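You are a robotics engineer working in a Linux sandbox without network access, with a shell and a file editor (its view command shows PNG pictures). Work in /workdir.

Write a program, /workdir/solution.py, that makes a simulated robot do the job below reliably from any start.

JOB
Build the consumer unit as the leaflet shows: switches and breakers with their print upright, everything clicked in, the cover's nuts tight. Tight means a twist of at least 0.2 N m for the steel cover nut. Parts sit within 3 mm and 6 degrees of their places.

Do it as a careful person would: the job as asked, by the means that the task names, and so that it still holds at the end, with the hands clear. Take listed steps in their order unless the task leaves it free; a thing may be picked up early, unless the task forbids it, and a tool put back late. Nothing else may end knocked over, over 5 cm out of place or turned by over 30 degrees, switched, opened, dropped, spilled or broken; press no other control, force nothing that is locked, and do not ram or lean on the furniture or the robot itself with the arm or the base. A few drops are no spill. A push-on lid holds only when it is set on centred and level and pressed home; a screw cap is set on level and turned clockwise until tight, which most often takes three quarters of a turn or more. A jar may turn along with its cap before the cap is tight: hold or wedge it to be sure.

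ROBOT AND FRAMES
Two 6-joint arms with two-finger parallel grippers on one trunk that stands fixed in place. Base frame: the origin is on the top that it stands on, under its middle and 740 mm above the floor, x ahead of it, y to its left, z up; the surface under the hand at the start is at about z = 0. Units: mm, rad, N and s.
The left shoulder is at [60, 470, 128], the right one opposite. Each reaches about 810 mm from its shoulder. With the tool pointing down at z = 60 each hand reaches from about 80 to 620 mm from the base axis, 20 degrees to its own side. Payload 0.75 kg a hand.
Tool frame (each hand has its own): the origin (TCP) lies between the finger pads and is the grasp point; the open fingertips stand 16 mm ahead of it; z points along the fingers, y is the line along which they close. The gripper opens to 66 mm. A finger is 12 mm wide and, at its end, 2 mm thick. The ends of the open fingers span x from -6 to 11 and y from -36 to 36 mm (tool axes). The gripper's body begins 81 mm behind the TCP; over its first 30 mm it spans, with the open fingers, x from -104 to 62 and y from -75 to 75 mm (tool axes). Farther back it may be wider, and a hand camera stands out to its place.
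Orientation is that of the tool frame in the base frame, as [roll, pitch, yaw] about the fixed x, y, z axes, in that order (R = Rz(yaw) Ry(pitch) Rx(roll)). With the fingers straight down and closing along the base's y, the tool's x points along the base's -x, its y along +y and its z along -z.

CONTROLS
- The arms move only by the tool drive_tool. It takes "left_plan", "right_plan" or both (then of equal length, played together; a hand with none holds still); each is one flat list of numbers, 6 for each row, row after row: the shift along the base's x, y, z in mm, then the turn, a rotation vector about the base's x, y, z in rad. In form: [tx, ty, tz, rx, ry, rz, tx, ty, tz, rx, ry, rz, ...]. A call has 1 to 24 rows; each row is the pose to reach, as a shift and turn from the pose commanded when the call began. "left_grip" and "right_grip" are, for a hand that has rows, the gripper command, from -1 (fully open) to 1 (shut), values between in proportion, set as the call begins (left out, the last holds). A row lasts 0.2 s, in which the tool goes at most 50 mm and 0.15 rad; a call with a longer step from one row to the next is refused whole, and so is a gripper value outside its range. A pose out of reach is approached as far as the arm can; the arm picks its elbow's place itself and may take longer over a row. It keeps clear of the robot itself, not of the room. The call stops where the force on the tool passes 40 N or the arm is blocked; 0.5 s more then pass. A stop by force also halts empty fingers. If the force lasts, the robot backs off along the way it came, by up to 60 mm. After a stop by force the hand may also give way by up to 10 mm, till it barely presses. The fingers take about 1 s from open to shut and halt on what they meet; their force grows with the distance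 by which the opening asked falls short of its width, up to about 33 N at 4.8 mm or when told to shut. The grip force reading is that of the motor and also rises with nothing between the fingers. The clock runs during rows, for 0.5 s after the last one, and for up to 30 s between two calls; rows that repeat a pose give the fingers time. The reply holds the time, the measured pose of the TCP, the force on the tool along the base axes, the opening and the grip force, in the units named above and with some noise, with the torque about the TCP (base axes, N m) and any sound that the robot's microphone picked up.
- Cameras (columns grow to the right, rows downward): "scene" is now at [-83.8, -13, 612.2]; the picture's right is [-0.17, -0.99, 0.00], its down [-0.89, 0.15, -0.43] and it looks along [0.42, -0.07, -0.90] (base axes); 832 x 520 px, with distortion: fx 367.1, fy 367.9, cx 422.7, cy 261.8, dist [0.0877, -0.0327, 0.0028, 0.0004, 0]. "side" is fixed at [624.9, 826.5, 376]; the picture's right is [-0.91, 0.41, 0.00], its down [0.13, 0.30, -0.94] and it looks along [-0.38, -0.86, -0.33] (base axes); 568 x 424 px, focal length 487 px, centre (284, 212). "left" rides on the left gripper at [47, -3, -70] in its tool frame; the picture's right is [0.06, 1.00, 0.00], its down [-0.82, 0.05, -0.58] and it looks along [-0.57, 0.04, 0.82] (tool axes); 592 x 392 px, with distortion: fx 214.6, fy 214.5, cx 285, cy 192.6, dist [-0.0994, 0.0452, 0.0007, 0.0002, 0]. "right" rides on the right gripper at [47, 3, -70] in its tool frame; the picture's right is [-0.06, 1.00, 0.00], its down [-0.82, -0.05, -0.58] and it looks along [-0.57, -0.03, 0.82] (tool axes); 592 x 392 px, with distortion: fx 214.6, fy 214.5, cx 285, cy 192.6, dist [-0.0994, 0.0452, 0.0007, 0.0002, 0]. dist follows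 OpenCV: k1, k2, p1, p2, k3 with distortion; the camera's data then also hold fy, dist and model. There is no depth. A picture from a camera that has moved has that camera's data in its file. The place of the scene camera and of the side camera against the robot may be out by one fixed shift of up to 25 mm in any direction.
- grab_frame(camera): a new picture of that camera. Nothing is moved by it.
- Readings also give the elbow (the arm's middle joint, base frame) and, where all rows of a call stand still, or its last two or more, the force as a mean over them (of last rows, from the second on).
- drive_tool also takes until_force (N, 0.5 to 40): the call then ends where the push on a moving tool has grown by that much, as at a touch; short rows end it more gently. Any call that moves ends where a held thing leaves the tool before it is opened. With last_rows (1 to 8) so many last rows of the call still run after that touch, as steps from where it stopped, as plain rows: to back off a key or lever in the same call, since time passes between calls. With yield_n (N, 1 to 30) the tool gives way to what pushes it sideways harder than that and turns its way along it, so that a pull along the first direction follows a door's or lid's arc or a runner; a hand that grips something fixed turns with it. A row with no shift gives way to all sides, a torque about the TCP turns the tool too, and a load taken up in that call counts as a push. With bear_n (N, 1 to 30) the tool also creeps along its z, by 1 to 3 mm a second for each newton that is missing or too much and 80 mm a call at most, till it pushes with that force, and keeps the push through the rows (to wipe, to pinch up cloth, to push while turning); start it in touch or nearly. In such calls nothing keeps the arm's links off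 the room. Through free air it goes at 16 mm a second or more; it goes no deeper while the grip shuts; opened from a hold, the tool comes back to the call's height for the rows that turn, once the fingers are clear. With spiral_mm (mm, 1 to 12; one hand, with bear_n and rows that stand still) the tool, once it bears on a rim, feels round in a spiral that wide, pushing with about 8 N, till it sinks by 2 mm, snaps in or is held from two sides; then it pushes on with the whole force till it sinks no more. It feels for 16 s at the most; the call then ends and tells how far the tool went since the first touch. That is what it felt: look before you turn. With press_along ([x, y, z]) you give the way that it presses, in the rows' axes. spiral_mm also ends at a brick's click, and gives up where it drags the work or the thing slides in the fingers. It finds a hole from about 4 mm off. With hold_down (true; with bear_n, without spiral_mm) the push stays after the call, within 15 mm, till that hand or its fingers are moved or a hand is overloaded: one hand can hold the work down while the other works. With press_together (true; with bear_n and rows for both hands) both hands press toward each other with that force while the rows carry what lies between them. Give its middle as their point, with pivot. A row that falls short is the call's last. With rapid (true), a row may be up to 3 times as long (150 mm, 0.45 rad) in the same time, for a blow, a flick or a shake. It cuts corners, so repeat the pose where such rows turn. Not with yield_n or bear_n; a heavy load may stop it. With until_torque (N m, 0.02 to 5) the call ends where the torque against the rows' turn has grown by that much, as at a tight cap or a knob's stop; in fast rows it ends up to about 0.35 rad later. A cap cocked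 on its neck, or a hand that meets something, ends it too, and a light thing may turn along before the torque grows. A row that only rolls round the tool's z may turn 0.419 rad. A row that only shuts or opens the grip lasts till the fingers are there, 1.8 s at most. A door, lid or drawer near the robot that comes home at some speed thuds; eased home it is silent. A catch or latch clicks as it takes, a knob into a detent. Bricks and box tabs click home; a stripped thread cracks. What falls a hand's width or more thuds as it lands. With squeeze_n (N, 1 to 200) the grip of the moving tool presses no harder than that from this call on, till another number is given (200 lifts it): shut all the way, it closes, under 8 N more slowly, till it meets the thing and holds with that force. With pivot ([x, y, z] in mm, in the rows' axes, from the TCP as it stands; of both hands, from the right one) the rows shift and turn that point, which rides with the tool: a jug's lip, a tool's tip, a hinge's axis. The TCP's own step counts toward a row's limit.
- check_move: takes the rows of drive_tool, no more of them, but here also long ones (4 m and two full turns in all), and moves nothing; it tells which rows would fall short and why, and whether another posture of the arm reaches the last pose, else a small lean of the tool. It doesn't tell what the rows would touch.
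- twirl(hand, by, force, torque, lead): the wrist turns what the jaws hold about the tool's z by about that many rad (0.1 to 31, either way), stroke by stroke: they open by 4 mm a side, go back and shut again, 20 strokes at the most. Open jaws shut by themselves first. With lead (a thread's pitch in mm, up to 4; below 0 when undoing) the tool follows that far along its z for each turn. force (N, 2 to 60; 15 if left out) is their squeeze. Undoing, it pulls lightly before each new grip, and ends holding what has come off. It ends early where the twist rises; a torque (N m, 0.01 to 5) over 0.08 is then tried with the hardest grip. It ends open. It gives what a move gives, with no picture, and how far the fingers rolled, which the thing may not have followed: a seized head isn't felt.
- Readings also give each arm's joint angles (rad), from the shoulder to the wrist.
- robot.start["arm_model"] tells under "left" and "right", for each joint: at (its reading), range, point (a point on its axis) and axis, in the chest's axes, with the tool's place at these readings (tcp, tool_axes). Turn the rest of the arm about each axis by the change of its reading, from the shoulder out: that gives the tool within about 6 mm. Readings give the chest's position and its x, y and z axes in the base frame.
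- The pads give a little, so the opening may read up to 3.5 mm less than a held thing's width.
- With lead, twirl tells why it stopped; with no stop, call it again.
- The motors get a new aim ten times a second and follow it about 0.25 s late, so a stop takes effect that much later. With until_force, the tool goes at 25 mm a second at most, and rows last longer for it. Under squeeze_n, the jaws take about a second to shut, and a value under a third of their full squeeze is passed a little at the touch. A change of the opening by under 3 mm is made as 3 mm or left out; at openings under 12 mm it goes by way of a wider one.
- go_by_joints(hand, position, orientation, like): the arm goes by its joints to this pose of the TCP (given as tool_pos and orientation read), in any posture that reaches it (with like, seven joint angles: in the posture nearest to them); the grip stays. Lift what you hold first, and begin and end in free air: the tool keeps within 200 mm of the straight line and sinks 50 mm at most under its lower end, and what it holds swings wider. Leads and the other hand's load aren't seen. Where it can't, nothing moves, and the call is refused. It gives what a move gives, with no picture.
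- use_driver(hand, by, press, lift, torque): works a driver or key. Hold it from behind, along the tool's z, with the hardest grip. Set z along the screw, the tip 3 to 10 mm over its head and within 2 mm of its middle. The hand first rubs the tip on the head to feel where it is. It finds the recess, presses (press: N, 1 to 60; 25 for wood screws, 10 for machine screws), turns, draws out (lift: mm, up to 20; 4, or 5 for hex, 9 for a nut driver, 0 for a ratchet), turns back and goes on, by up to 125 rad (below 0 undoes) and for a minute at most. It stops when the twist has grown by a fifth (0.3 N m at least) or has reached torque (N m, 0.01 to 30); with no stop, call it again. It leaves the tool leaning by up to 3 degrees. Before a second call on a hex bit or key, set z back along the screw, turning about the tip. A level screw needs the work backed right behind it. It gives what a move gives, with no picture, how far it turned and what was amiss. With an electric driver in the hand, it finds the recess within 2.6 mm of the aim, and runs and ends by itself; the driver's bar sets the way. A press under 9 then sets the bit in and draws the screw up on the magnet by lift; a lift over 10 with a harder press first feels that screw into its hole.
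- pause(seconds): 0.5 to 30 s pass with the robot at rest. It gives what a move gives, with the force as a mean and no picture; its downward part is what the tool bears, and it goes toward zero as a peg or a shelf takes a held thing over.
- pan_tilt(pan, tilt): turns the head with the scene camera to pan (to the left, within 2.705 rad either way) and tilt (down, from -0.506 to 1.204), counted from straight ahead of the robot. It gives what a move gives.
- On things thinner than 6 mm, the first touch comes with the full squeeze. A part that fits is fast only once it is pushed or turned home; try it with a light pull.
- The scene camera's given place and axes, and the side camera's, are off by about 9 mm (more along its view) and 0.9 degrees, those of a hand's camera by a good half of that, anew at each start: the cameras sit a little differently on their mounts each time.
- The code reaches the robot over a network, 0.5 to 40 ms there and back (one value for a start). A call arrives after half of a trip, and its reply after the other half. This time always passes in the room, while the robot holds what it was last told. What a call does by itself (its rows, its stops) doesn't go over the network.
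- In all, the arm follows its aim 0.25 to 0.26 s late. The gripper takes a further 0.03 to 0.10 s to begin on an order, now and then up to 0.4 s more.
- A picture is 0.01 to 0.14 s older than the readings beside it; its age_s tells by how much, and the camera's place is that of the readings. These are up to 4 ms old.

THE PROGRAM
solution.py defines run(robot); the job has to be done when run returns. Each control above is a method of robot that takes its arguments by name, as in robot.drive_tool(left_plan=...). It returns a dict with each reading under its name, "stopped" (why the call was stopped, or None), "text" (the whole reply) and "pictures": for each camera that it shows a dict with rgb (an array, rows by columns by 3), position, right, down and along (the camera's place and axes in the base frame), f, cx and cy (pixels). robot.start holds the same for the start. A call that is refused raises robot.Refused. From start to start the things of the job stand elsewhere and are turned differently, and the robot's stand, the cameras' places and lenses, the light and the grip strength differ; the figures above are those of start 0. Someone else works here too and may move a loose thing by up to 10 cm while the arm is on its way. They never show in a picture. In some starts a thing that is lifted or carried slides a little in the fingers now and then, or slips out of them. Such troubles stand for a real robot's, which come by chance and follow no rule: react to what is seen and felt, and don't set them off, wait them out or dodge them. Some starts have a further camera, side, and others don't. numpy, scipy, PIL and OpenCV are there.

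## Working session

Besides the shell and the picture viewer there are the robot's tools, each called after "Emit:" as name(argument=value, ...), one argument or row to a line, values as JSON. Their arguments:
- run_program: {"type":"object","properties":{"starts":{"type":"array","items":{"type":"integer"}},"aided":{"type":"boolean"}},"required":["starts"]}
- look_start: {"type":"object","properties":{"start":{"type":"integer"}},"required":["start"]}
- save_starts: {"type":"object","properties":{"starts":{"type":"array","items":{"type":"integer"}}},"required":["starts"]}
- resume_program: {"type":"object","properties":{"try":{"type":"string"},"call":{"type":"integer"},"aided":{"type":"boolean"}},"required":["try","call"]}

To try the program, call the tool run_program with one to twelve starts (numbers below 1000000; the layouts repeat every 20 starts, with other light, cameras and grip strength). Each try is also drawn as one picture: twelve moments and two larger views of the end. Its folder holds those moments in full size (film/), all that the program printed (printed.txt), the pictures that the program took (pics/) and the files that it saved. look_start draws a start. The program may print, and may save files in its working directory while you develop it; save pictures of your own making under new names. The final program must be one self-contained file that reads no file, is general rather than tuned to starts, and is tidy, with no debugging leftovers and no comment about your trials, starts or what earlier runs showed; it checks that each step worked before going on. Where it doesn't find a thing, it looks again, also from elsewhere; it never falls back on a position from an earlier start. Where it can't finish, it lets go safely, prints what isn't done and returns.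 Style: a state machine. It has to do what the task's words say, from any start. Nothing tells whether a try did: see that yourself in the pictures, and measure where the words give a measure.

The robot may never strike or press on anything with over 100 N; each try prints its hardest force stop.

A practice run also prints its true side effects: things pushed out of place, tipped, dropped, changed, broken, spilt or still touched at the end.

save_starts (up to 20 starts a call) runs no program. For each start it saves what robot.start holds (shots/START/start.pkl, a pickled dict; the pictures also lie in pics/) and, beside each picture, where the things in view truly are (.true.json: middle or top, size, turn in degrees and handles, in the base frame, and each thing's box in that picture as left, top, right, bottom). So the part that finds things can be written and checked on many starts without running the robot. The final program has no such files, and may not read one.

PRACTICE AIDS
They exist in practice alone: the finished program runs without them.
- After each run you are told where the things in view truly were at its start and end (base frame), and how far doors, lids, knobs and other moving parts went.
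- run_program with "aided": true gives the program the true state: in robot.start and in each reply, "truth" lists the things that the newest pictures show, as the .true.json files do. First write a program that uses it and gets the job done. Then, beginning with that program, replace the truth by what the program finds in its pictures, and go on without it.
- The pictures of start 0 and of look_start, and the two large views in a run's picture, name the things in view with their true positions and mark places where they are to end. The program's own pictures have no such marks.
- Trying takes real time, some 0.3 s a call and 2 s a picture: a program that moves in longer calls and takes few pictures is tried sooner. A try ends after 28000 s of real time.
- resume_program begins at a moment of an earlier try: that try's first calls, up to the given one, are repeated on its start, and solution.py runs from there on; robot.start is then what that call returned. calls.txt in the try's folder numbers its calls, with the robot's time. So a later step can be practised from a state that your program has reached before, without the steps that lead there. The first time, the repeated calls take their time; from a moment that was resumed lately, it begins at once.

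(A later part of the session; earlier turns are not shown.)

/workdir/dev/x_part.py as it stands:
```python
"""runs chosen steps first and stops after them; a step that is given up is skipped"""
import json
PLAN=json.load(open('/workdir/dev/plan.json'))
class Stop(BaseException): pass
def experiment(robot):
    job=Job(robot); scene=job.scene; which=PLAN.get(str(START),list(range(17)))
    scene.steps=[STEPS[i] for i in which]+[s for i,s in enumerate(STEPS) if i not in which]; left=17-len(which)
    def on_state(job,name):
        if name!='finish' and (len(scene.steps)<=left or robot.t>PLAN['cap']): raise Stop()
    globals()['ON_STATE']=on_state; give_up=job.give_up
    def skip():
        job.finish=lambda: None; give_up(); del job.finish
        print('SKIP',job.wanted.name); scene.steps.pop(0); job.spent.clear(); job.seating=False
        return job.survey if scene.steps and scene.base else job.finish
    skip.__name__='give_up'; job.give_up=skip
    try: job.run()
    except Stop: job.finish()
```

```bash
cd /workdir; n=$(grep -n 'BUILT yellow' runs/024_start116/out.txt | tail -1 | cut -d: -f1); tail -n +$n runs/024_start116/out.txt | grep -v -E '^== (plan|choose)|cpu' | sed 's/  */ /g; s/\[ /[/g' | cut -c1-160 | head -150
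```

```text
 BUILT yellow breaker [0.8 0.2 -0.8|0.4 -1.6 0.1] TRUE in base [0.0 0.0 19.0] tilt 0 yaw -91.0 base [392.0, -47.0, 52.0] -91.0
== survey #764 t1211 
== inspect #765 t1211 green breaker
 adopt #768 green breaker m0.97 c0.89 n232 [354.0 294.8 46.0] err[3.0 -3.2 0.0] tilt 0/0
 -> pick left grip z [0.0 0.0 -1.0] w 17.3 tilt 0 at [356.5 294.6 64.0] tight 30.0 q [-31.0 6.0 116.0 0.0 59.0 -29.0]
== pick #768 t1220 green breaker
 track #770 green br m0.97 c0.93 n209 [-0.9 0.7 0.2|0.4 0.3 0.1] err[2.8 -2.7 0.1] tilt 0/0
 track #773 green br m0.96 c0.93 n244 [-0.3 -0.1 0.2|0.0 0.2 0.0] err[2.6 -2.7 0.1] tilt 0/0
 align [-2.7 -0.6 1.8|0.2 0.0 0.1] -> [-0.7 -0.6 1.8|0.3 0.6 -0.0] 1 nudges
 track #776 green br m0.90 c0.92 n272 [-0.5 -0.1 0.3|-0.0 0.2 0.0] err[2.6 -2.6 0.1] tilt 1/0
 align [-2.8 -0.8 -1.3|0.2 -0.1 -0.2] -> [-0.5 0.2 1.5|-0.1 1.0 -0.1] 6 nudges
 shut 16.9
 track #785 green br m0.91 c0.93 n244 [0.4 0.0 -0.3|-0.1 -0.6 -0.0] err[2.8 -2.7 0.4] tilt 1/1
 -> set_down left grip z [-0.0 -0.0 -1.0] w 17.3 tilt 1 at [131.5 -17.4 54.0] tight 6.3 q [-82.0 33.0 76.0 0.0 73.0 -28.0]
== set_down #785 t1238 green breaker
 track #787 green br m0.92 c0.93 n240 [0.4 0.1 -0.1|0.0 -0.4 0.0] err[-0.0 -0.4 0.2] tilt 0/0
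 align [-0.4 1.0 0.5|0.1 0.0 -0.3] -> [-0.4 1.0 0.5|0.1 0.0 -0.3] 0 nudges
 lower [-0.1 0.5 2.5|0.2 -0.1 -0.1] read [1.5 -3.1 6.3]
 track #793 green br m0.98 c0.93 n207 [0.0 0.4 -0.2|0.5 0.3 -0.2] err[-0.0 -0.2 0.0] tilt 0/0
 -> pick right grip z [0.0 0.0 -1.0] w 44.8 tilt 0 at [127.8 -16.7 66.5] tight 14.6 q [82.0 25.0 87.0 -0.0 69.0 -134.0]
== pick #793 t1251 green breaker
 track #797 green br m0.95 c0.82 n254 [-0.2 1.4 -1.6|0.5 0.3 -0.0] err[0.1 -0.6 -0.1] tilt 0/0
 track #800 green br m0.91 c0.81 n274 [0.2 0.0 -0.0|0.0 0.0 -0.0] err[-0.0 -0.6 -0.1] tilt 0/0
 align [0.5 0.0 -0.6|0.4 0.2 -0.0] -> [0.5 0.0 -0.6|0.4 0.2 -0.0] 0 nudges
 track #802 green br m0.91 c0.78 n309 [-0.2 0.4 -0.1|0.1 0.1 -0.0] err[0.1 -0.7 -0.1] tilt 0/0
 align [-0.9 1.3 -1.6|-0.3 -0.5 -0.1] -> [0.1 -0.4 0.1|0.3 0.1 0.1] 1 nudges
 shut 44.2
 track #806 green br m0.94 c0.79 n271 [-0.4 -0.4 -0.4|-0.3 0.2 0.0] err[-1.2 -0.5 -0.5] tilt 0/0
 -> seat right grip z [0.0 0.0 -1.0] w 44.8 tilt 0 at [389.8 -107.3 96.0] tight 7.8 q [48.0 29.0 74.0 -0.0 77.0 140.0]
== seat #806 t1274 green breaker
 track #810 green br m0.94 c0.97 n244 [0.1 0.0 -3.6|0.1 -0.7 -0.0] err[-0.7 -3.2 2.8] tilt 1/2
 track #810 base m0.82 c0.83 n182 [0.6 0.6 0.5|0.2 -0.3 0.1] err[-0.1 -3.5 5.0] tilt 0/0
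== insert #811 t1291 green breaker
 track #812 green br m0.92 c0.92 n194 [-0.3 0.1 -1.3|0.1 0.4 -0.0] err[-0.7 -3.7 0.9] tilt 0/1
 track #812 base m0.73 c0.90 n210 [0.2 0.4 -0.1|0.0 -0.1 -0.1] err[-0.0 -3.5 5.0] tilt 0/0
 align [4.5 -0.7 1.3|0.1 0.4 0.1] -> [0.2 -0.4 -0.7|-0.3 0.8 -0.0] 2 nudges
 track #815 green br m0.93 c0.92 n166 [-0.2 0.0 -0.4|0.1 0.2 0.0] err[-0.2 -3.5 0.6] tilt 1/1
 track #815 base m0.77 c0.82 n233 [0.2 0.3 -0.1|0.1 -0.1 -0.1] err[0.1 -3.5 5.0] tilt 0/0
 align [-0.2 -0.5 -1.0|-0.3 1.1 0.1] -> [-0.2 -0.5 -1.0|-0.3 1.1 0.1] 0 nudges
 lower [0.6 0.4 2.8|0.2 0.3 -0.1] read [-0.5 -1.0 3.8]
 track #818 green br m0.91 c0.94 n156 [-0.9 -0.0 -0.2|-0.0 0.9 0.1] err[-0.7 -3.5 0.7] tilt 1/1
 track #818 base m0.74 c0.89 n236 [0.3 -0.2 0.1|-0.0 0.2 -0.0] err[0.0 -3.9 5.0] tilt 0/0
 is_in True [-1.1 0.5 0.2|0.2 0.9 -0.0] TRUE in base [54.0 -0.1 20.0] tilt 1 yaw -92.0 base [392.0, -47.0, 52.0] -91.0
== press #818 t1298 green breaker
 !! #819 drive_tool ['heard: snap']
 bear 20 read [2.0 1.8 18.4] |19| moved [0.1 -0.1 -1.3] 
 bear 2 read [-0.4 0.0 0.3] |0| moved [-0.0 -0.3 0.2] 
== release #820 t1301 green breaker
== check #822 t1304 green breaker
 track #823 base m0.83 c0.92 n263 [-0.3 -0.5 0.0|-0.0 0.2 0.1] err[-0.4 -3.9 5.0] tilt 0/0
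 track #823 green br m0.96 c0.94 n173 [-0.9 0.2 -1.5|0.4 1.1 0.2] err[-1.3 -3.7 0.2] tilt 1/0
== tick_off #823 t1304 
 BUILT green breaker [-0.9 0.2 -1.4|0.4 1.1 0.2] TRUE in base [54.0 -0.1 19.0] tilt 0 yaw -92.0 base [392.0, -47.0, 52.0] -91.0
== survey #823 t1304 
== inspect #824 t1304 green breaker
 adopt #828 green breaker m0.98 c0.90 n228 [477.1 196.6 46.0] err[3.1 -5.4 0.0] tilt 0/0
 -> pick left grip z [0.0 0.0 -1.0] w 17.3 tilt 0 at [479.7 196.5 64.0] tight 18.2 q [-33.0 33.0 73.0 0.0 74.0 -32.0]
== pick #828 t1315 green breaker
 track #830 green br m0.97 c0.94 n216 [-1.4 0.1 0.2|0.3 0.4 0.2] err[2.4 -4.8 0.0] tilt 0/0
 track #833 green br m0.97 c0.94 n241 [-0.2 0.2 0.1|0.1 0.1 0.0] err[2.4 -4.8 0.0] tilt 0/0
 align [-1.7 1.0 -3.7|0.3 -0.3 0.0] -> [-1.7 1.0 -3.7|0.3 -0.3 0.0] 0 nudges
 track #835 green br m0.90 c0.93 n298 [-0.6 -0.1 0.2|-0.0 0.0 0.1] err[2.4 -4.5 0.1] tilt 1/0
 align [-1.2 0.7 -3.5|-0.0 -0.1 -0.3] -> [0.5 0.2 1.2|-0.0 0.5 0.1] 2 nudges
 shut 16.9
 track #840 green br m0.92 c0.94 n237 [0.8 0.0 -0.0|-0.3 -1.1 -0.1] err[1.9 -4.3 -0.0] tilt 0/1
 -> set_down left grip z [-0.0 -0.0 -1.0] w 17.3 tilt 1 at [130.9 -16.2 53.4] tight 12.9 q [-82.0 32.0 77.0 1.0 72.0 -40.0]
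== set_down #840 t1329 green breaker
 track #842 green br m0.92 c0.93 n242 [0.4 0.1 -0.1|0.1 -0.4 -0.0] err[0.2 -0.4 0.8] tilt 0/1
 align [-0.9 -0.4 -0.9|-0.3 -0.0 0.2] -> [-0.9 -0.4 -0.9|-0.3 -0.0 0.2] 0 nudges
 lower [-0.2 0.9 2.6|0.1 -0.1 -0.1] read [0.6 -0.2 6.1]
 track #848 green br m0.97 c0.93 n298 [-0.3 1.0 -0.8|0.4 -0.6 0.1] err[0.7 -0.9 -0.0] tilt 0/0
 -> pick right grip z [0.0 0.0 -1.0] w 44.8 tilt 0 at [130.1 -16.6 66.4] tight 11.5 q [81.0 25.0 87.0 0.0 69.0 -147.0]
== pick #848 t1342 green breaker
 track #852 green br m0.94 c0.81 n251 [0.1 0.7 -1.2|0.4 0.4 -0.0] err[0.6 -1.2 -0.1] tilt 0/0
 track #855 green br m0.94 c0.80 n276 [-0.1 0.1 -0.0|0.1 0.1 -0.0] err[0.6 -1.2 -0.1] tilt 0/0
 align [1.2 0.7 -1.6|0.4 0.1 -0.2] -> [1.2 0.7 -1.6|0.4 0.1 -0.2] 0 nudges
 track #857 green br m0.89 c0.78 n292 [-0.2 0.3 -0.1|-0.0 0.1 -0.1] err[0.6 -1.2 -0.1] tilt 0/0
 align [0.7 -0.3 -4.3|0.1 0.3 -0.1] -> [0.1 -0.2 -0.9|-0.1 0.0 -0.1] 1 nudges
 shut 44.2
 track #861 green br m0.92 c0.76 n263 [0.2 -0.5 -0.4|-0.4 0.0 -0.2] err[-0.4 -0.9 -0.7] tilt 0/0
 -> seat right grip z [0.0 0.0 -1.0] w 44.8 tilt 0 at [389.1 -124.9 97.2] tight 8.2 q [47.0 26.0 78.0 -0.0 76.0 138.0]
== seat #861 t1366 green breaker
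 track #865 green br m0.94 c0.98 n240 [-0.2 0.1 -0.5|-0.0 0.5 -0.0] err[-1.4 -4.2 0.7] tilt 0/0
 track #865 base m0.78 c0.79 n204 [0.0 0.0 0.5|0.0 0.3 0.1] err[-0.4 -4.2 5.1] tilt 0/0
== insert #866 t1386 green breaker
 track #867 green br m0.93 c0.95 n200 [-0.3 -0.2 -0.2|-0.2 0.4 -0.1] err[-0.3 -3.7 0.0] tilt 0/1
 track #867 base m0.90 c0.91 n245 [-0.5 1.0 -0.1|0.1 0.1 -0.1] err[-0.1 -4.1 5.1] tilt 0/0
 align [7.4 -0.2 1.5|-0.4 0.2 0.0] -> [1.2 -0.8 -0.3|-0.5 0.1 0.0] 1 nudges
 track #869 green br m0.95 c0.95 n154 [-0.5 0.1 -0.2|0.0 0.5 0.1] err[-1.1 -4.5 0.1] tilt 1/1
 track #869 base m0.77 c0.73 n239 [0.0 -0.1 0.0|0.0 -0.0 -0.0] err[-0.2 -4.1 5.1] tilt 0/0
 align [0.7 -0.6 -0.6|-0.5 0.6 0.1] -> [0.7 -0.6 -0.6|-0.5 0.6 0.1] 0 nudges
 lower [0.7 0.7 1.6|0.2 0.0 -0.0] read [1.0 1.0 3.2]
 track #872 green br m0.92 c0.96 n136 [-1.1 0.4 0.1|0.4 1.0 0.1] err[-0.0 -3.9 -0.2] tilt 1/1
 track #872 base m0.76 c0.87 n253 [0.0 0.4 -0.0|0.0 -0.1 0.0] err[-0.1 -4.0 5.1] tilt 0/0
 is_in True [-0.8 0.7 -0.9|0.5 1.1 0.1] TRUE in base [72.0 -0.7 20.0] tilt 1 yaw -91.0 base [392.0, -47.0, 52.0] -91.0
== press #872 t1391 green breaker
 bear 20 read [-0.5 -0.7 16.6] |17| moved [-0.1 -0.2 -0.5] 
 !! #874 drive_tool ['heard: snap']
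 bear 31 read [3.4 3.3 29.0] |29| moved [0.1 -0.2 -1.1] 
 bear 2 read [5.1 6.2 4.1] |9| moved [-0.2 -0.0 0.4] 
== release #875 t1395 green breaker
== check #877 t1398 green breaker
 track #878 base m0.83 c0.85 n265 [0.1 -0.5 0.2|-0.0 0.1 0.1] err[-0.4 -4.2 5.1] tilt 0/0
 track #878 green br m0.97 c0.94 n179 [-0.9 0.1 -1.1|0.3 1.1 0.3] err[-1.9 -4.0 0.6] tilt 1/0
== tick_off #878 t1398 
 BUILT green breaker [-0.9 0.1 -1.1|0.3 1.1 0.3] TRUE in base [72.0 0.3 19.0] tilt 0 yaw -91.0 base [392.0, -47.0, 52.0] -91.0
== survey #878 t1398 
== inspect #879 t1398 blanking module
 adopt #882 blanking module m0.97 c0.96 n109 [390.9 -231.8 42.1] err[-3.1 -4.8 0.1] tilt 0/0
 track #882 cover m0.96 c0.94 n382 [1.7 0.7 2.2|0.5 -0.2 -0.2] err[-3.6 -3.3 1.7] tilt 0/0
 -> pick right grip z [0.0 0.0 -1.0] w 44.8 tilt 0 at [391.4 -233.5 75.5] tight 30.0 q [36.0 15.0 100.0 -0.0 65.0 127.0]
== pick #882 t1403 blanking module
 track #884 blanking m0.95 c0.96 n142 [-0.2 0.4 -0.0|0.2 0.1 0.1] err[-2.4 -4.0 0.1] tilt 0/0
 track #887 blanking m0.93 c0.97 n159 [0.1 -0.0 -0.0|0.0 0.0 -0.0] err[-2.4 -4.1 0.1] tilt 0/0
 align [0.4 0.7 -1.0|-0.3 0.0 0.0] -> [0.4 0.7 -1.0|-0.3 0.0 0.0] 0 nudges
 track #889 blanking m0.91 c0.97 n163 [0.1 0.4 -0.1|-0.0 0.1 0.0] err[-2.3 -4.1 0.1] tilt 0/0
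 align [0.2 0.5 -2.8|0.1 -0.3 -0.0] -> [0.2 1.0 -0.7|-0.2 -0.2 0.1] 2 nudges
 shut 43.8
 track #894 blanking m0.96 c0.99 n155 [-0.4 0.0 -0.2|-0.2 0.5 -0.2] err[-1.7 -3.6 -0.1] tilt 1/1
 -> seat right grip z [0.0 0.0 -1.0] w 44.8 tilt 1 at [388.5 -144.0 95.1] tight 7.4 q [45.0 24.0 82.0 -1.0 75.0 137.0]
== seat #894 t1416 blanking module
 track #896 blanking m0.94 c0.99 n138 [0.0 -0.2 0.2|-0.0 -0.1 -0.0] err[-1.3 -4.1 0.0] tilt 0/1
 track #896 base m0.94 c0.91 n246 [-0.0 -0.0 -0.5|0.0 -0.3 -0.2] err[-0.3 -3.7 5.0] tilt 0/0
== insert #897 t1422 blanking module
 track #898 blanking m0.91 c0.97 n114 [-0.0 -0.1 0.2|-0.2 -0.1 0.1] err[-0.5 -4.2 0.2] tilt 0/1
 track #898 base m0.93 c0.90 n243 [0.3 0.7 -0.4|0.2 -0.2 -0.1] err[-0.2 -3.7 5.0] tilt 0/0
 align [4.5 -0.4 3.5|-0.2 0.1 0.4] -> [0.8 -0.3 0.3|0.0 0.2 -0.1] 1 nudges
 track #900 blanking m0.91 c0.98 n106 [1.7 0.2 1.0|0.0 -2.7 -0.2] err[-1.5 -4.6 1.0] tilt 3/1
 track #900 base m0.92 c0.93 n256 [0.3 -0.1 -0.3|-0.0 -0.2 0.0] err[-0.2 -3.6 5.0] tilt 0/0
 align [2.4 -0.1 1.3|0.0 -2.3 -0.4] -> [0.4 -0.4 1.1|-0.2 -0.3 0.0] 2 nudges
 track #903 blanking m0.92 c0.98 n104 [-0.8 -0.1 0.2|-0.1 0.7 0.2] err[-0.7 -4.3 2.0] tilt 0/1
 track #903 base m0.92 c0.93 n254 [0.1 0.0 -0.1|-0.0 -0.1 -0.0] err[-0.2 -3.6 5.0] tilt 0/0
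 align [-0.4 -0.5 1.1|-0.2 0.5 0.3] -> [-0.4 -0.5 1.1|-0.2 0.5 0.3] 0 nudges
 lower [0.6 -0.2 1.5|-0.0 0.0 0.2] read [2.6 2.0 3.6]
 lower [-0.2 0.7 3.3|0.2 0.1 0.1] read [0.8 0.3 8.4]
 track #909 blanking m0.97 c0.96 n67 [1.0 -0.2 -0.0|-0.2 -0.8 -0.0] err[-0.9 -4.8 1.5] tilt 1/1
 track #909 base m0.91 c0.90 n273 [0.6 0.2 -0.3|0.1 -0.2 0.0] err[-0.2 -3.7 5.0] tilt 0/0
 is_in True [1.2 0.3 0.8|-0.0 -0.5 0.0] TRUE in base [90.0 -0.4 19.9] tilt 1 yaw -91.0 base [392.0, -47.0, 52.0] -91.0
== press #909 t1433 blanking module
 bear 20 read [5.6 5.7 18.8] |20| moved [-0.2 -0.3 -0.3] 
 !! #911 drive_tool ['heard: snap']
 bear 29 read [7.8 7.7 27.0] |29| moved [0.5 0.4 -1.4] 
 bear 2 read [1.4 0.8 2.4] |3| moved [0.0 -0.0 0.3] 
== release #912 t1436 blanking module
== check #914 t1439 blanking module
 track #915 base m0.95 c0.93 n283 [-1.0 -0.1 0.4|0.0 0.1 0.0] err[-0.3 -3.1 5.0] tilt 0/0
 track #915 blanking m0.97 c0.97 n85 [-0.7 0.4 -0.6|0.5 1.1 0.6] err[-1.2 -3.0 1.2] tilt 1/0
== tick_off #915 t1439 
 BUILT blanking module [-0.7 0.4 -0.6|0.5 1.1 0.6] TRUE in base [90.0 -0.4 18.9] tilt 0 yaw -91.0 base [392.0, -47.0, 52.0] -91.0
== survey #915 t1439 
```

```bash
cd /workdir; a=$(grep -n 'BUILT yellow' runs/024_start116/out.txt | sed -n 2p | cut -d: -f1); b=$(grep -n 'BUILT yellow' runs/024_start116/out.txt | tail -1 | cut -d: -f1); sed -n "${a},${b}p" runs/024_start116/out.txt | grep -E '^== |Setb|BUILT|!!|->' | grep -v -E 'align|== (plan|choose|tick)' | sed 's/  */ /g; s/\[ /[/g' | cut -c1-140
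```

```text
 BUILT yellow breaker [-0.5 0.3 -0.9|0.6 -0.3 0.1] TRUE in base [0.0 0.0 19.0] tilt 0 yaw -90.0 base [396.0, -42.0, 52.0] -91.0
== survey #456 t710 
== inspect #457 t710 blue breaker
 -> pick left grip z [0.0 0.0 -1.0] w 17.3 tilt 0 at [357.7 347.0 64.0] tight 12.8 q [-23.0 2.0 121.0 1.0 57.0 -22.0]
== pick #461 t722 blue breaker
 -> set_down left grip z [0.0 -0.0 -1.0] w 17.3 tilt 0 at [132.3 119.0 55.6] tight 30.0 q [-78.0 9.0 114.0 -0.0 57.0 -59.0]
== set_down #472 t735 blue breaker
 -> pick right grip z [-0.3 0.0 -1.0] w 44.8 tilt 15 at [129.3 117.1 68.4] tight 30.0 q [84.0 42.0 58.0 -4.0 66.0 14.0]
== pick #480 t748 blue breaker
 !! #491 drive_tool stopped in row 14 (right hand): the held thing left the tool; the commanded pose is now the measured one []
Setback: the right arm stopped: stopped in row 14 (right hand): the held thing left the tool; the commanded pose is now the measured one
== recover #491 t766 blue breaker
== survey #493 t768 
== inspect #494 t768 blue breaker
 -> pick left grip z [0.5 0.0 -0.9] w 44.8 tilt 30 at [353.1 206.7 75.6] tight 30.0 q [-29.0 6.0 119.0 -37.0 47.0 -94.0]
== pick #499 t782 blue breaker
 -> set_down left grip z [0.5 0.0 -0.9] w 44.8 tilt 30 at [133.4 -170.3 68.5] tight 30.0 q [-79.0 47.0 52.0 -17.0 55.0 -146.0]
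== set_down #509 t798 blue breaker
 -> pick right grip z [-0.3 0.0 -1.0] w 44.8 tilt 15 at [128.7 -184.7 68.4] tight 30.0 q [77.0 -12.0 137.0 -2.0 40.0 7.0]
== pick #516 t812 blue breaker
 -> seat right grip z [-0.3 0.0 -1.0] w 44.8 tilt 15 at [396.0 -65.6 97.0] tight 8.7 q [47.0 28.0 76.0 11.0 65.0 -46.0]
== seat #529 t833 blue breaker
== insert #532 t842 blue breaker
== press #539 t847 blue breaker
 !! #541 drive_tool ['heard: snap']
== release #542 t850 blue breaker
== check #544 t853 blue breaker
 BUILT blue breaker [-0.4 0.3 -0.9|0.6 -0.3 -0.1] TRUE in base [18.0 0.3 19.0] tilt 0 yaw -91.0 base [396.0, -42.0, 52.0] -91.0
== survey #545 t853 
== inspect #546 t853 blue breaker
== make_room #549 t862 blue breaker
Setback: no way was found to move the blue breaker
== recover #549 t862 blue breaker
== survey #549 t862 
== inspect #550 t862 blue breaker
== make_room #552 t870 blue breaker
== inspect #552 t870 nut
 -> pick right grip z [0.0 0.0 -1.0] w 26 tilt 2 at [193.2 2.2 34.2] tight 8.7 q [74.0 34.0 78.0 2.0 70.0 -119.0]
== pick #554 t874 nut
 !! #565 drive_tool stopped in row 8 (right hand): the held thing left the tool; the commanded pose is now the measured one []
Setback: the right arm stopped: stopped in row 8 (right hand): the held thing left the tool; the commanded pose is now the measured one
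== recover #565 t887 nut
== survey #567 t888 
== inspect #570 t896 blue breaker
== make_room #573 t906 blue breaker
== inspect #573 t906 nut
 -> pick right grip z [0.0 0.0 -1.0] w 26 tilt 0 at [194.7 4.6 33.5] tight 8.5 q [74.0 34.0 78.0 -0.0 68.0 -42.0]
== pick #575 t909 nut
 -> set_down right grip z [-0.0 -0.0 -1.0] w 26 tilt 2 at [219.1 -0.0 35.1] tight 9.5 q [72.0 35.0 76.0 -1.0 71.0 28.0]
== set_down #588 t923 nut
 -> set_down right grip z [-0.0 -0.0 -1.0] w 26 tilt 2 at [219.1 -0.0 35.1] tight 9.5 q [72.0 35.0 76.0 -1.0 71.0 28.0]
== inspect #595 t935 blue breaker
== make_room #599 t945 blue breaker
Setback: no way was found to move the blue breaker
== recover #599 t945 blue breaker
== survey #599 t945 
== inspect #601 t950 blue breaker
== make_room #605 t961 blue breaker
Setback: no way was found to move the blue breaker
== recover #605 t961 blue breaker
== survey #605 t961 
== inspect #608 t968 blue breaker
== inspect #611 t979 blanking module
== inspect #615 t990 blanking module
== search #618 t995 
== search #620 t998 
== inspect #622 t1004 blue breaker
 flipped blue breaker m0.88 294 -> blue breaker m0.83 1065
 -> pick right grip z [0.0 0.0 -1.0] w 44.8 tilt 0 at [395.7 -66.8 100.1] tight 6.7 q [50.0 37.0 60.0 0.0 84.0 141.0]
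== pick #624 t1007 blue breaker
== inspect #626 t1013 blue breaker
 -> pick right grip z [0.0 0.0 -1.0] w 44.8 tilt 0 at [395.6 -66.6 96.4] tight 6.8 q [50.0 37.0 61.0 0.0 83.0 141.0]
== pick #628 t1019 blue breaker
Setback: the blue breaker is not where it was
== recover #633 t1028 blue breaker
== survey #634 t1032 
== inspect #636 t1037 blue breaker
 flipped yellow breaker m0.89 950 -> blue breaker m0.91 2098
 -> pick right grip z [0.0 0.0 -1.0] w 44.8 tilt 2 at [395.4 -66.8 96.3] tight 6.5 q [50.0 35.0 64.0 1.0 79.0 143.0]
== pick #639 t1047 blue breaker
 !! #650 drive_tool ['heard: pop']
 -> seat right grip z [-0.0 -0.0 -1.0] w 44.8 tilt 1 at [396.2 -84.2 96.9] tight 8.0 q [49.0 34.0 65.0 1.0 81.0 141.0]
== seat #651 t1067 blue breaker
== insert #654 t1074 blue breaker
== press #662 t1081 blue breaker
 !! #664 drive_tool ['heard: snap']
== release #665 t1085 blue breaker
== check #667 t1088 blue breaker
 BUILT blue breaker [-0.9 0.1 -1.4|0.3 1.7 0.4] TRUE in base [36.0 0.6 19.0] tilt 0 yaw -91.0 base [392.0, -47.0, 52.0] -91.0
 -> pick right grip z [0.0 0.0 -1.0] w 44.8 tilt 0 at [394.5 -67.5 96.0] tight 7.8 q [50.0 36.0 61.0 -0.0 83.0 142.0]
== pick #668 t1088 blue breaker
== press #678 t1101 blue breaker
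 !! #681 drive_tool stopped in row 3 (right hand): the force on the tool passed its limit at 40 N (the readings are from after the stop); th
== release #683 t1107 blue breaker
== check #685 t1110 blue breaker
 BUILT blue breaker [0.0 0.0 0.0|0.0 0.0 0.0] TRUE in base [36.0 -0.4 19.0] tilt 0 yaw -91.0 base [392.0, -47.0, 52.0] -91.0
 -> pick right grip z [0.0 0.0 -1.0] w 44.8 tilt 0 at [393.1 -86.0 96.0] tight 7.8 q [49.0 33.0 67.0 -0.0 80.0 141.0]
== pick #686 t1110 blue breaker
== press #697 t1123 blue breaker
 !! #701 drive_tool stopped in row 3 (right hand): the force on the tool passed its limit at 43 N (the readings are from after the stop); th
== release #703 t1130 blue breaker
== check #705 t1133 blue breaker
 BUILT blue breaker [-0.9 0.5 -1.1|0.6 1.6 0.5] TRUE in base [36.0 -0.4 19.0] tilt 0 yaw -91.0 base [392.0, -47.0, 52.0] -91.0
 -> pick right grip z [0.0 0.0 -1.0] w 44.8 tilt 0 at [393.9 -50.5 95.9] tight 7.8 q [52.0 40.0 55.0 -0.0 85.0 144.0]
== pick #706 t1133 yellow breaker
== press #715 t1145 yellow breaker
 !! #718 drive_tool stopped in row 3 (right hand): the force on the tool passed its limit at 40 N (the readings are from after the stop); th
== release #720 t1151 yellow breaker
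== check #722 t1154 yellow breaker
 BUILT yellow breaker [-0.6 0.2 -0.8|0.4 1.3 0.7] TRUE in base [0.0 0.0 19.0] tilt 0 yaw -91.0 base [392.0, -47.0, 52.0] -91.0
 -> pick right grip z [0.0 0.0 -1.0] w 44.8 tilt 0 at [392.6 -68.8 96.0] tight 7.8 q [50.0 36.0 62.0 -0.0 82.0 142.0]
== pick #723 t1154 blue breaker
Setback: the blue breaker is not where it was
== recover #728 t1161 blue breaker
 BUILT blue breaker [0.0 0.0 0.0|0.0 0.0 0.0] TRUE in base [36.0 -0.4 19.0] tilt 0 yaw -91.0 base [392.0, -47.0, 52.0] -91.0
 -> pick right grip z [-0.3 0.0 -1.0] w 44.8 tilt 15 at [394.0 -32.2 97.8] tight 7.1 q [49.0 33.0 67.0 10.0 68.0 -42.0]
== pick #729 t1165 yellow breaker
== press #739 t1182 yellow breaker
 !! #743 drive_tool stopped in row 2 (right hand): the force on the tool passed its limit at 42 N (the readings are from after the stop); th
== release #745 t1188 yellow breaker
== check #747 t1190 yellow breaker
 BUILT yellow breaker [0.8 0.0 -0.6|0.1 -1.9 -0.1] TRUE in base [-18.0 0.7 19.0] tilt 0 yaw -91.0 base [392.0, -47.0, 52.0] -91.0
 -> pick right grip z [0.0 0.0 -1.0] w 44.8 tilt 0 at [392.0 -48.3 95.9] tight 7.8 q [52.0 40.0 55.0 -0.0 85.0 -36.0]
== pick #748 t1190 yellow breaker
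== press #756 t1202 yellow breaker
 !! #759 drive_tool stopped in row 3 (right hand): the force on the tool passed its limit at 40 N (the readings are from after the stop); th
== release #761 t1208 yellow breaker
== check #763 t1211 yellow breaker
 BUILT yellow breaker [0.8 0.2 -0.8|0.4 -1.6 0.1] TRUE in base [0.0 0.0 19.0] tilt 0 yaw -91.0 base [392.0, -47.0, 52.0] -91.0
```

```bash
cd /workdir; awk '/== recover #491/{p=1} /== pick #624/{exit} p' runs/024_start116/out.txt | grep -E '^== (insp|surv|search|recov|make)|adopt|NOT|LOST|flipped|cpu' | sed 's/  */ /g; s/\[ /[/g' | cut -c1-140; awk '/== pick #480/{p=1} /== recover #491/{exit} p' runs/024_start116/out.txt | sed 's/  */ /g; s/\[ /[/g' | cut -c1-140;
```

```text
(no output)
```

```bash
cd /workdir; awk '/BUILT cover/{p=1} p' runs/024_start119/out.txt | grep -v -E '^== (plan|choose)|cpu|align|track.*base|roll|bear' | sed 's/  */ /g; s/\[ /[/g' | cut -c1-150 | awk '/BUILT nut/{n++} {if(n>=1||1)print}' | tail -n +1 | awk 'BEGIN{s=0} /== regrip|== tighten|is_in True| shut|track .* nut/{ if(!done1) next} /BUILT nut/{done1=1} {print}'
```

```text
 BUILT cover [-0.5 1.1 0.5|1.3 0.5 0.3] TRUE in base [0.0 -1.0 16.0] tilt 0 yaw -90.0 base [416.0, -66.0, 52.0] -90.0
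== survey #828 t1297 
== inspect #829 t1297 nut
 adopt #832 nut m1.00 c0.93 n96 [305.1 -298.0 16.6] 
 -> pick right grip z [0.0 0.0 -1.0] w 26 tilt 0 at [305.0 -298.1 34.6] tight 9.6 q [35.0 2.0 128.0 -0.0 50.0 -28.0]
== pick #832 t1305 nut
 -> set_down right grip z [-0.1 0.0 -1.0] w 26 tilt 3 at [190.1 -1.9 27.2] tight 10.6 q [74.0 31.0 85.0 1.0 62.0 -32.0]
== set_down #844 t1319 nut
 lower [0.1 -0.0 0.4|0.1 -0.0 -0.0] read [0.0 -3.3 4.2]
 -> pick left grip z [0.0 0.0 -1.0] w 26 tilt 0 at [190.5 -1.2 25.6] tight 9.6 q [-75.0 33.0 81.0 -0.0 66.0 3.0]
== pick #852 t1332 nut
 LOST #858 nut m0.38 c0.66 n46 [0.0 0.0 0.0|0.0 0.0 0.0] 
Setback: the nut is not where it was
== recover #858 t1345 nut
== survey #859 t1348 
== inspect #860 t1348 nut
 NOT FOUND again #863 nut 20 [190.3 -1.5 7.6] 
 NOT FOUND again #863 nut 130 [190.3 -1.5 7.6] 
== inspect #863 t1351 nut
 adopt #867 nut m0.99 c0.93 n96 [221.2 -335.9 16.6] 
 -> pick right grip z [0.0 0.0 -1.0] w 26 tilt 5 at [220.6 -337.3 34.6] tight 8.2 q [37.0 -17.0 149.0 4.0 44.0 -4.0]
== pick #867 t1360 nut
 -> set_down right grip z [-0.1 0.0 -1.0] w 26 tilt 5 at [188.7 -1.4 28.8] tight 11.6 q [75.0 30.0 86.0 -2.0 60.0 1.0]
== set_down #879 t1378 nut
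 lower [-0.6 0.7 1.1|0.2 0.1 -0.1] read [1.5 2.7 6.9]
 -> pick left grip z [0.0 0.0 -1.0] w 26 tilt 0 at [190.9 -0.1 25.5] tight 9.5 q [-74.0 33.0 81.0 -0.0 66.0 54.0]
== pick #887 t1392 nut
 -> seat left grip z [-0.0 -0.0 -1.0] w 26 tilt 1 at [418.8 57.2 100.4] tight 8.1 q [-49.0 41.0 51.0 -1.0 86.0 41.0]
== seat #901 t1414 nut
== insert #904 t1419 nut
 lower [-0.8 -3.1 2.4|-0.2 0.2 0.1] read [12.5 -15.1 3.7]
 lower [-0.5 -2.8 17.5|-0.5 0.4 0.2] read [9.6 -11.4 9.5]
 is_in False [1.2 2.8 14.4|0.1 -1.6 -0.0] 
== lift #920 t1437 nut
== insert #921 t1440 nut
 lower [-1.6 -0.9 0.7|-0.3 0.3 -0.2] read [7.4 -9.7 0.7]
 lower [-1.9 -1.9 6.7|-0.7 0.7 -0.1] read [-1.8 0.8 8.7]
 !! #1046 drive_tool stopped in row 18 (left hand): the torque grew by the amount asked; the commanded pose is now the measured one []
 wring True
== release #1047 t1626 nut
 moor [-0.4 0.1 -0.1|0.1 0.0 -0.3] [8.1 -9.0 0.3] 
== check #1050 t1630 nut
== tick_off #1051 t1630 
 BUILT nut [0.1 0.2 -0.7|2.5 -0.9 1.6] 
== survey #1051 t1630 
== search #1052 t1630 
== search #1054 t1636 
== search #1101 t1722 
== search #1103 t1725 
== search #1148 t1809 
== search #1150 t1812 
 adopt #1180 nut m0.83 c0.99 n16 [627.3 -270.4 22.0] 
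== inspect #1180 t1870 nut
 NOT FOUND again #1182 nut 20 [627.3 -270.4 22.0] 
 NOT FOUND again #1182 nut 130 [627.3 -270.4 22.0] 
== inspect #1182 t1874 nut
 NOT FOUND again #1184 nut 20 [627.3 -270.4 22.0] 
 NOT FOUND again #1184 nut 130 [627.3 -270.4 22.0] 
== give_up #1184 t1879 nut
Not done: nut
SKIP nut
== finish #1184 t1879 nut
```

```bash
cd /workdir; seg(){ sed 's/  */ /g; s/\[ /[/g' $1 | awk -v a="$2" -v b="$3" '$0~a{p=1} p&&$0~b{exit} p' | grep -v -E '^== (plan|choose)' | cut -c1-150; }; seg runs/024_start119/out.txt '== set_down #844' '== pick #867'; echo; seg runs/024_start116/out.txt '== pick #480' '== inspect #494';  seg runs/024_start116/out.txt '== survey #545' '== pick #624' | grep -v -E 'align|track .* nut|shut|lower'
```

```text
== set_down #844 t1319 nut
 track #846 nut m0.96 c0.84 n99 [-1.0 0.0 -0.8|0.3 2.1 -0.2] 
 align [1.1 1.6 0.6|0.1 0.3 0.1] -> [1.1 1.6 0.6|0.1 0.3 0.1] 0 nudges
 lower [0.1 -0.0 0.4|0.1 -0.0 -0.0] read [0.0 -3.3 4.2]
 track #852 nut m1.00 c0.74 n91 [1.5 0.3 -0.2|-0.0 -0.1 0.3] 
 -> pick left grip z [0.0 0.0 -1.0] w 26 tilt 0 at [190.5 -1.2 25.6] tight 9.6 q [-75.0 33.0 81.0 -0.0 66.0 3.0]
== pick #852 t1332 nut
 track #855 nut m1.00 c0.91 n86 [-0.2 0.9 0.6|0.2 -0.0 -0.2] 
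 LOST #858 nut m0.38 c0.66 n46 [0.0 0.0 0.0|0.0 0.0 0.0] 
Setback: the nut is not where it was
== recover #858 t1345 nut
== survey #859 t1348 
 track #860 base m0.97 c0.89 n66 [0.9 0.1 0.0|0.0 -0.0 0.1] err[2.4 0.3 4.4] tilt 0/0
== inspect #860 t1348 nut
 NOT FOUND again #863 nut 20 [190.3 -1.5 7.6] 
 NOT FOUND again #863 nut 130 [190.3 -1.5 7.6] 
== inspect #863 t1351 nut
 adopt #867 nut m0.99 c0.93 n96 [221.2 -335.9 16.6] 
 -> pick right grip z [0.0 0.0 -1.0] w 26 tilt 5 at [220.6 -337.3 34.6] tight 8.2 q [37.0 -17.0 149.0 4.0 44.0 -4.0]

== pick #480 t748 blue breaker
 track #483 blue bre m0.98 c0.83 n253 [-0.3 0.5 -1.6|0.3 -0.4 -0.4] err[2.0 0.2 -0.1] tilt 0/0
 track #486 blue bre m0.97 c0.85 n302 [-0.1 0.1 -0.1|0.0 -0.0 0.0] err[2.0 0.2 -0.1] tilt 0/0
 align [0.5 1.1 -1.2|-0.1 -0.0 -0.2] -> [0.5 1.1 -1.2|-0.1 -0.0 -0.2] 0 nudges
 track #488 blue bre m0.95 c0.85 n334 [0.0 0.2 0.1|0.1 -0.1 0.0] err[2.0 0.2 -0.1] tilt 0/0
 align [1.2 0.7 -2.0|-0.0 0.2 -0.2] -> [0.3 -0.2 0.3|0.2 -0.2 0.0] 1 nudges
 shut 44.2
 !! #491 drive_tool stopped in row 14 (right hand): the held thing left the tool; the commanded pose is now the measured one []
 short [1.3 -1.2 8.8]
Setback: the right arm stopped: stopped in row 14 (right hand): the held thing left the tool; the commanded pose is now the measured one
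== recover #491 t766 blue breaker
 shut 0.0
 moor [-0.2 -0.4 0.0|-0.1 -0.0 -0.0] [-1.4 -11.1 -4.3] 
== survey #493 t768 
 adopt #494 blue breaker m0.95 c0.97 n85 [111.1 91.0 8.5] err[2.1 -0.0 -0.5] tilt 90/90
 cpu 4.6
== survey #545 t853 
 cpu 4.0
== inspect #546 t853 blue breaker
 adopt #549 blue breaker m0.92 c0.94 n190 [110.7 91.3 8.4] err[1.7 0.3 -0.6] tilt 90/90
== make_room #549 t862 blue breaker
Setback: no way was found to move the blue breaker
== recover #549 t862 blue breaker
== survey #549 t862 
 cpu 3.8
== inspect #550 t862 blue breaker
 adopt #552 blue breaker m0.92 c0.87 n186 [110.3 90.8 8.7] err[1.3 -0.2 -0.3] tilt 90/90
== make_room #552 t870 blue breaker
== inspect #552 t870 nut
 adopt #554 nut m1.00 c0.94 n96 [192.5 1.8 16.3] 
 -> pick right grip z [0.0 0.0 -1.0] w 26 tilt 2 at [193.2 2.2 34.2] tight 8.7 q [74.0 34.0 78.0 2.0 70.0 -119.0]
== pick #554 t874 nut
 !! #565 drive_tool stopped in row 8 (right hand): the held thing left the tool; the commanded pose is now the measured one []
 short [-1.4 -0.8 26.5]
Setback: the right arm stopped: stopped in row 8 (right hand): the held thing left the tool; the commanded pose is now the measured one
== recover #565 t887 nut
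 moor [-0.1 -0.3 0.0|-0.1 -0.0 0.0] [-0.6 0.0 0.1] 
== survey #567 t888 
 track #570 base m0.92 c0.92 n282 [0.2 0.2 0.2|0.0 -0.0 0.1] err[0.5 -3.8 4.9] tilt 0/0
 adopt #570 nut m0.96 c0.96 n38 [194.2 3.5 17.1] 
 cpu 4.4
== inspect #570 t896 blue breaker
 adopt #573 blue breaker m0.94 c0.94 n196 [110.7 91.5 8.5] err[1.7 0.5 -0.5] tilt 90/90
== make_room #573 t906 blue breaker
== inspect #573 t906 nut
 adopt #575 nut m1.00 c0.90 n98 [194.8 4.6 15.8] 
 track #575 blue bre m0.86 c0.90 n142 [-0.4 0.3 -0.5|0.2 0.0 0.1] err[1.5 0.9 -0.5] tilt 90/90
 -> pick right grip z [0.0 0.0 -1.0] w 26 tilt 0 at [194.7 4.6 33.5] tight 8.5 q [74.0 34.0 78.0 -0.0 68.0 -42.0]
== pick #575 t909 nut
 -> set_down right grip z [-0.0 -0.0 -1.0] w 26 tilt 2 at [219.1 -0.0 35.1] tight 9.5 q [72.0 35.0 76.0 -1.0 71.0 28.0]
== set_down #588 t923 nut
 -> set_down right grip z [-0.0 -0.0 -1.0] w 26 tilt 2 at [219.1 -0.0 35.1] tight 9.5 q [72.0 35.0 76.0 -1.0 71.0 28.0]
== inspect #595 t935 blue breaker
 adopt #599 blue breaker m0.93 c0.97 n187 [111.2 91.6 8.7] err[2.2 0.6 -0.3] tilt 90/90
== make_room #599 t945 blue breaker
Setback: no way was found to move the blue breaker
== recover #599 t945 blue breaker
== survey #599 t945 
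 track #601 base m0.92 c0.92 n282 [0.1 -0.0 0.1|0.0 0.0 0.0] err[0.5 -3.7 4.9] tilt 0/0
 cpu 3.6
== inspect #601 t950 blue breaker
 adopt #605 blue breaker m0.92 c0.87 n186 [110.5 91.1 8.6] err[1.5 0.1 -0.4] tilt 90/90
== make_room #605 t961 blue breaker
Setback: no way was found to move the blue breaker
== recover #605 t961 blue breaker
== survey #605 t961 
 track #608 base m0.92 c0.91 n281 [0.0 -0.0 0.1|0.0 0.0 0.0] err[0.5 -3.7 4.9] tilt 0/0
 cpu 3.3
== inspect #608 t968 blue breaker
 adopt #611 blanking module m0.95 c0.96 n129 [109.5 96.0 8.3] err[-284.5 323.0 -33.7] tilt 90/0
== inspect #611 t979 blanking module
 adopt #615 blanking module m0.98 c0.97 n132 [392.5 -230.1 42.2] err[-1.5 -3.1 0.2] tilt 0/0
 track #615 base m0.92 c0.91 n343 [-0.9 0.4 0.9|0.2 0.2 -0.0] err[0.5 -3.7 4.9] tilt 0/0
== inspect #615 t990 blanking module
 adopt #618 green breaker m0.96 c0.92 n234 [354.3 295.3 46.0] err[3.3 -2.7 0.0] tilt 0/0
== search #618 t995 
 cpu 3.2
== search #620 t998 
 track #622 base m0.93 c0.90 n283 [-0.1 0.2 0.3|0.2 -0.0 -0.1] err[0.4 -3.7 4.9] tilt 0/0
 adopt #622 blue breaker m0.98 c0.98 n103 [396.0 -63.3 65.8] err[-0.0 -3.3 0.8] tilt 1/0
== inspect #622 t1004 blue breaker
 flipped blue breaker m0.88 294 -> blue breaker m0.83 1065
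 adopt #624 blue breaker m0.83 c0.68 n61 [395.4 -64.2 71.0] err[-0.6 -4.2 6.0] tilt 0/0
 track #624 base m0.92 c0.95 n258 [-0.2 0.1 0.4|0.2 0.1 -0.1] err[0.4 -3.7 4.9] tilt 0/0
 -> pick right grip z [0.0 0.0 -1.0] w 44.8 tilt 0 at [395.7 -66.8 100.1] tight 6.7 q [50.0 37.0 60.0 0.0 84.0 141.0]
```

```bash
cd /workdir; ls; wc -l src/*.py; cat dev/mk.py; cat dev/plan.json; cat solution.py | head -20
```

```text
dev
pics
runs
shots
solution.py
src
start0
tmp
   128 src/a_geometry.py
   159 src/b_solids.py
    73 src/c0_arm.py
    69 src/c1_gripper.py
    90 src/c2_parts.py
   141 src/c3_kinds.py
   349 src/d_vision.py
   109 src/e_belief.py
   373 src/f_view.py
   143 src/g_room.py
   168 src/h_plan.py
   344 src/i_arm.py
   525 src/j_job.py
  2671 total
"""loads the src parts as one namespace"""
import glob,sys,pickle,os,re
sys.path.insert(0,'/workdir/dev')
def source(upto='z'):
    return ''.join(open(f).read() for f in sorted(glob.glob('/workdir/src/*.py')) if os.path.basename(f)[0]<=upto)
def load_src(ns,upto='z'):
    for f in sorted(glob.glob('/workdir/src/*.py')):
        if os.path.basename(f)[0]<=upto: exec(compile(open(f).read(),f,'exec'),ns)
def load(run):
    import cv2,numpy as np
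    L=pickle.load(open(f'/workdir/runs/{run}/log.pkl','rb'))
    for e in L: e['pic']['rgb']=cv2.imdecode(np.frombuffer(e['pic']['rgb'],np.uint8),1)[...,::-1].copy()
    return L
def overlay(pic,fits,sc=2,crop=None,pad=25):
    import cv2,numpy as np
    im=cv2.resize(np.clip(pic.rgb,0,255).astype(np.uint8),None,fx=sc,fy=sc,interpolation=cv2.INTER_CUBIC); allp=[]
    for f in fits:
        o=f.outline
        if not len(o): continue
        px=pic.project(o.points@f.pose[:3,:3].T+f.pose[:3,3]); allp.append(px)
        hits=getattr(f,'hits',np.zeros(len(px)))
        if len(hits)!=len(px): hits=np.zeros(len(px))
        for p,hh,w in zip(px,hits,o.weight):
            c=((0,255,0) if w>.5 else (0,220,255)) if hh>.5 else (255,0,255)
            cv2.circle(im,tuple(np.round(((p+.5)*sc-.5)*8).astype(int)),7,c,-1,cv2.LINE_AA,3)
    if crop=='auto' and allp:
        a=np.vstack(allp); lo=np.maximum(a.min(0)-pad,0); hi=a.max(0)+pad; crop=(*lo,*hi)
    if crop is not None and crop!='auto': im=im[int(crop[1]*sc):int(crop[3]*sc),int(crop[0]*sc):int(crop[2]*sc)]
    return im
def replies(run):
    out=[]; f=open(f'/workdir/runs/{run}/replies.pkl','rb')
    while True:
        try: out.append(pickle.load(f))
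        except Exception: return out
{"cap":2150}
import sys
sys.path.insert(0, '/workdir/dev')
import devrun
def run(robot):
    devrun.main(robot, '/workdir/dev/x_part.py', 13000)
```

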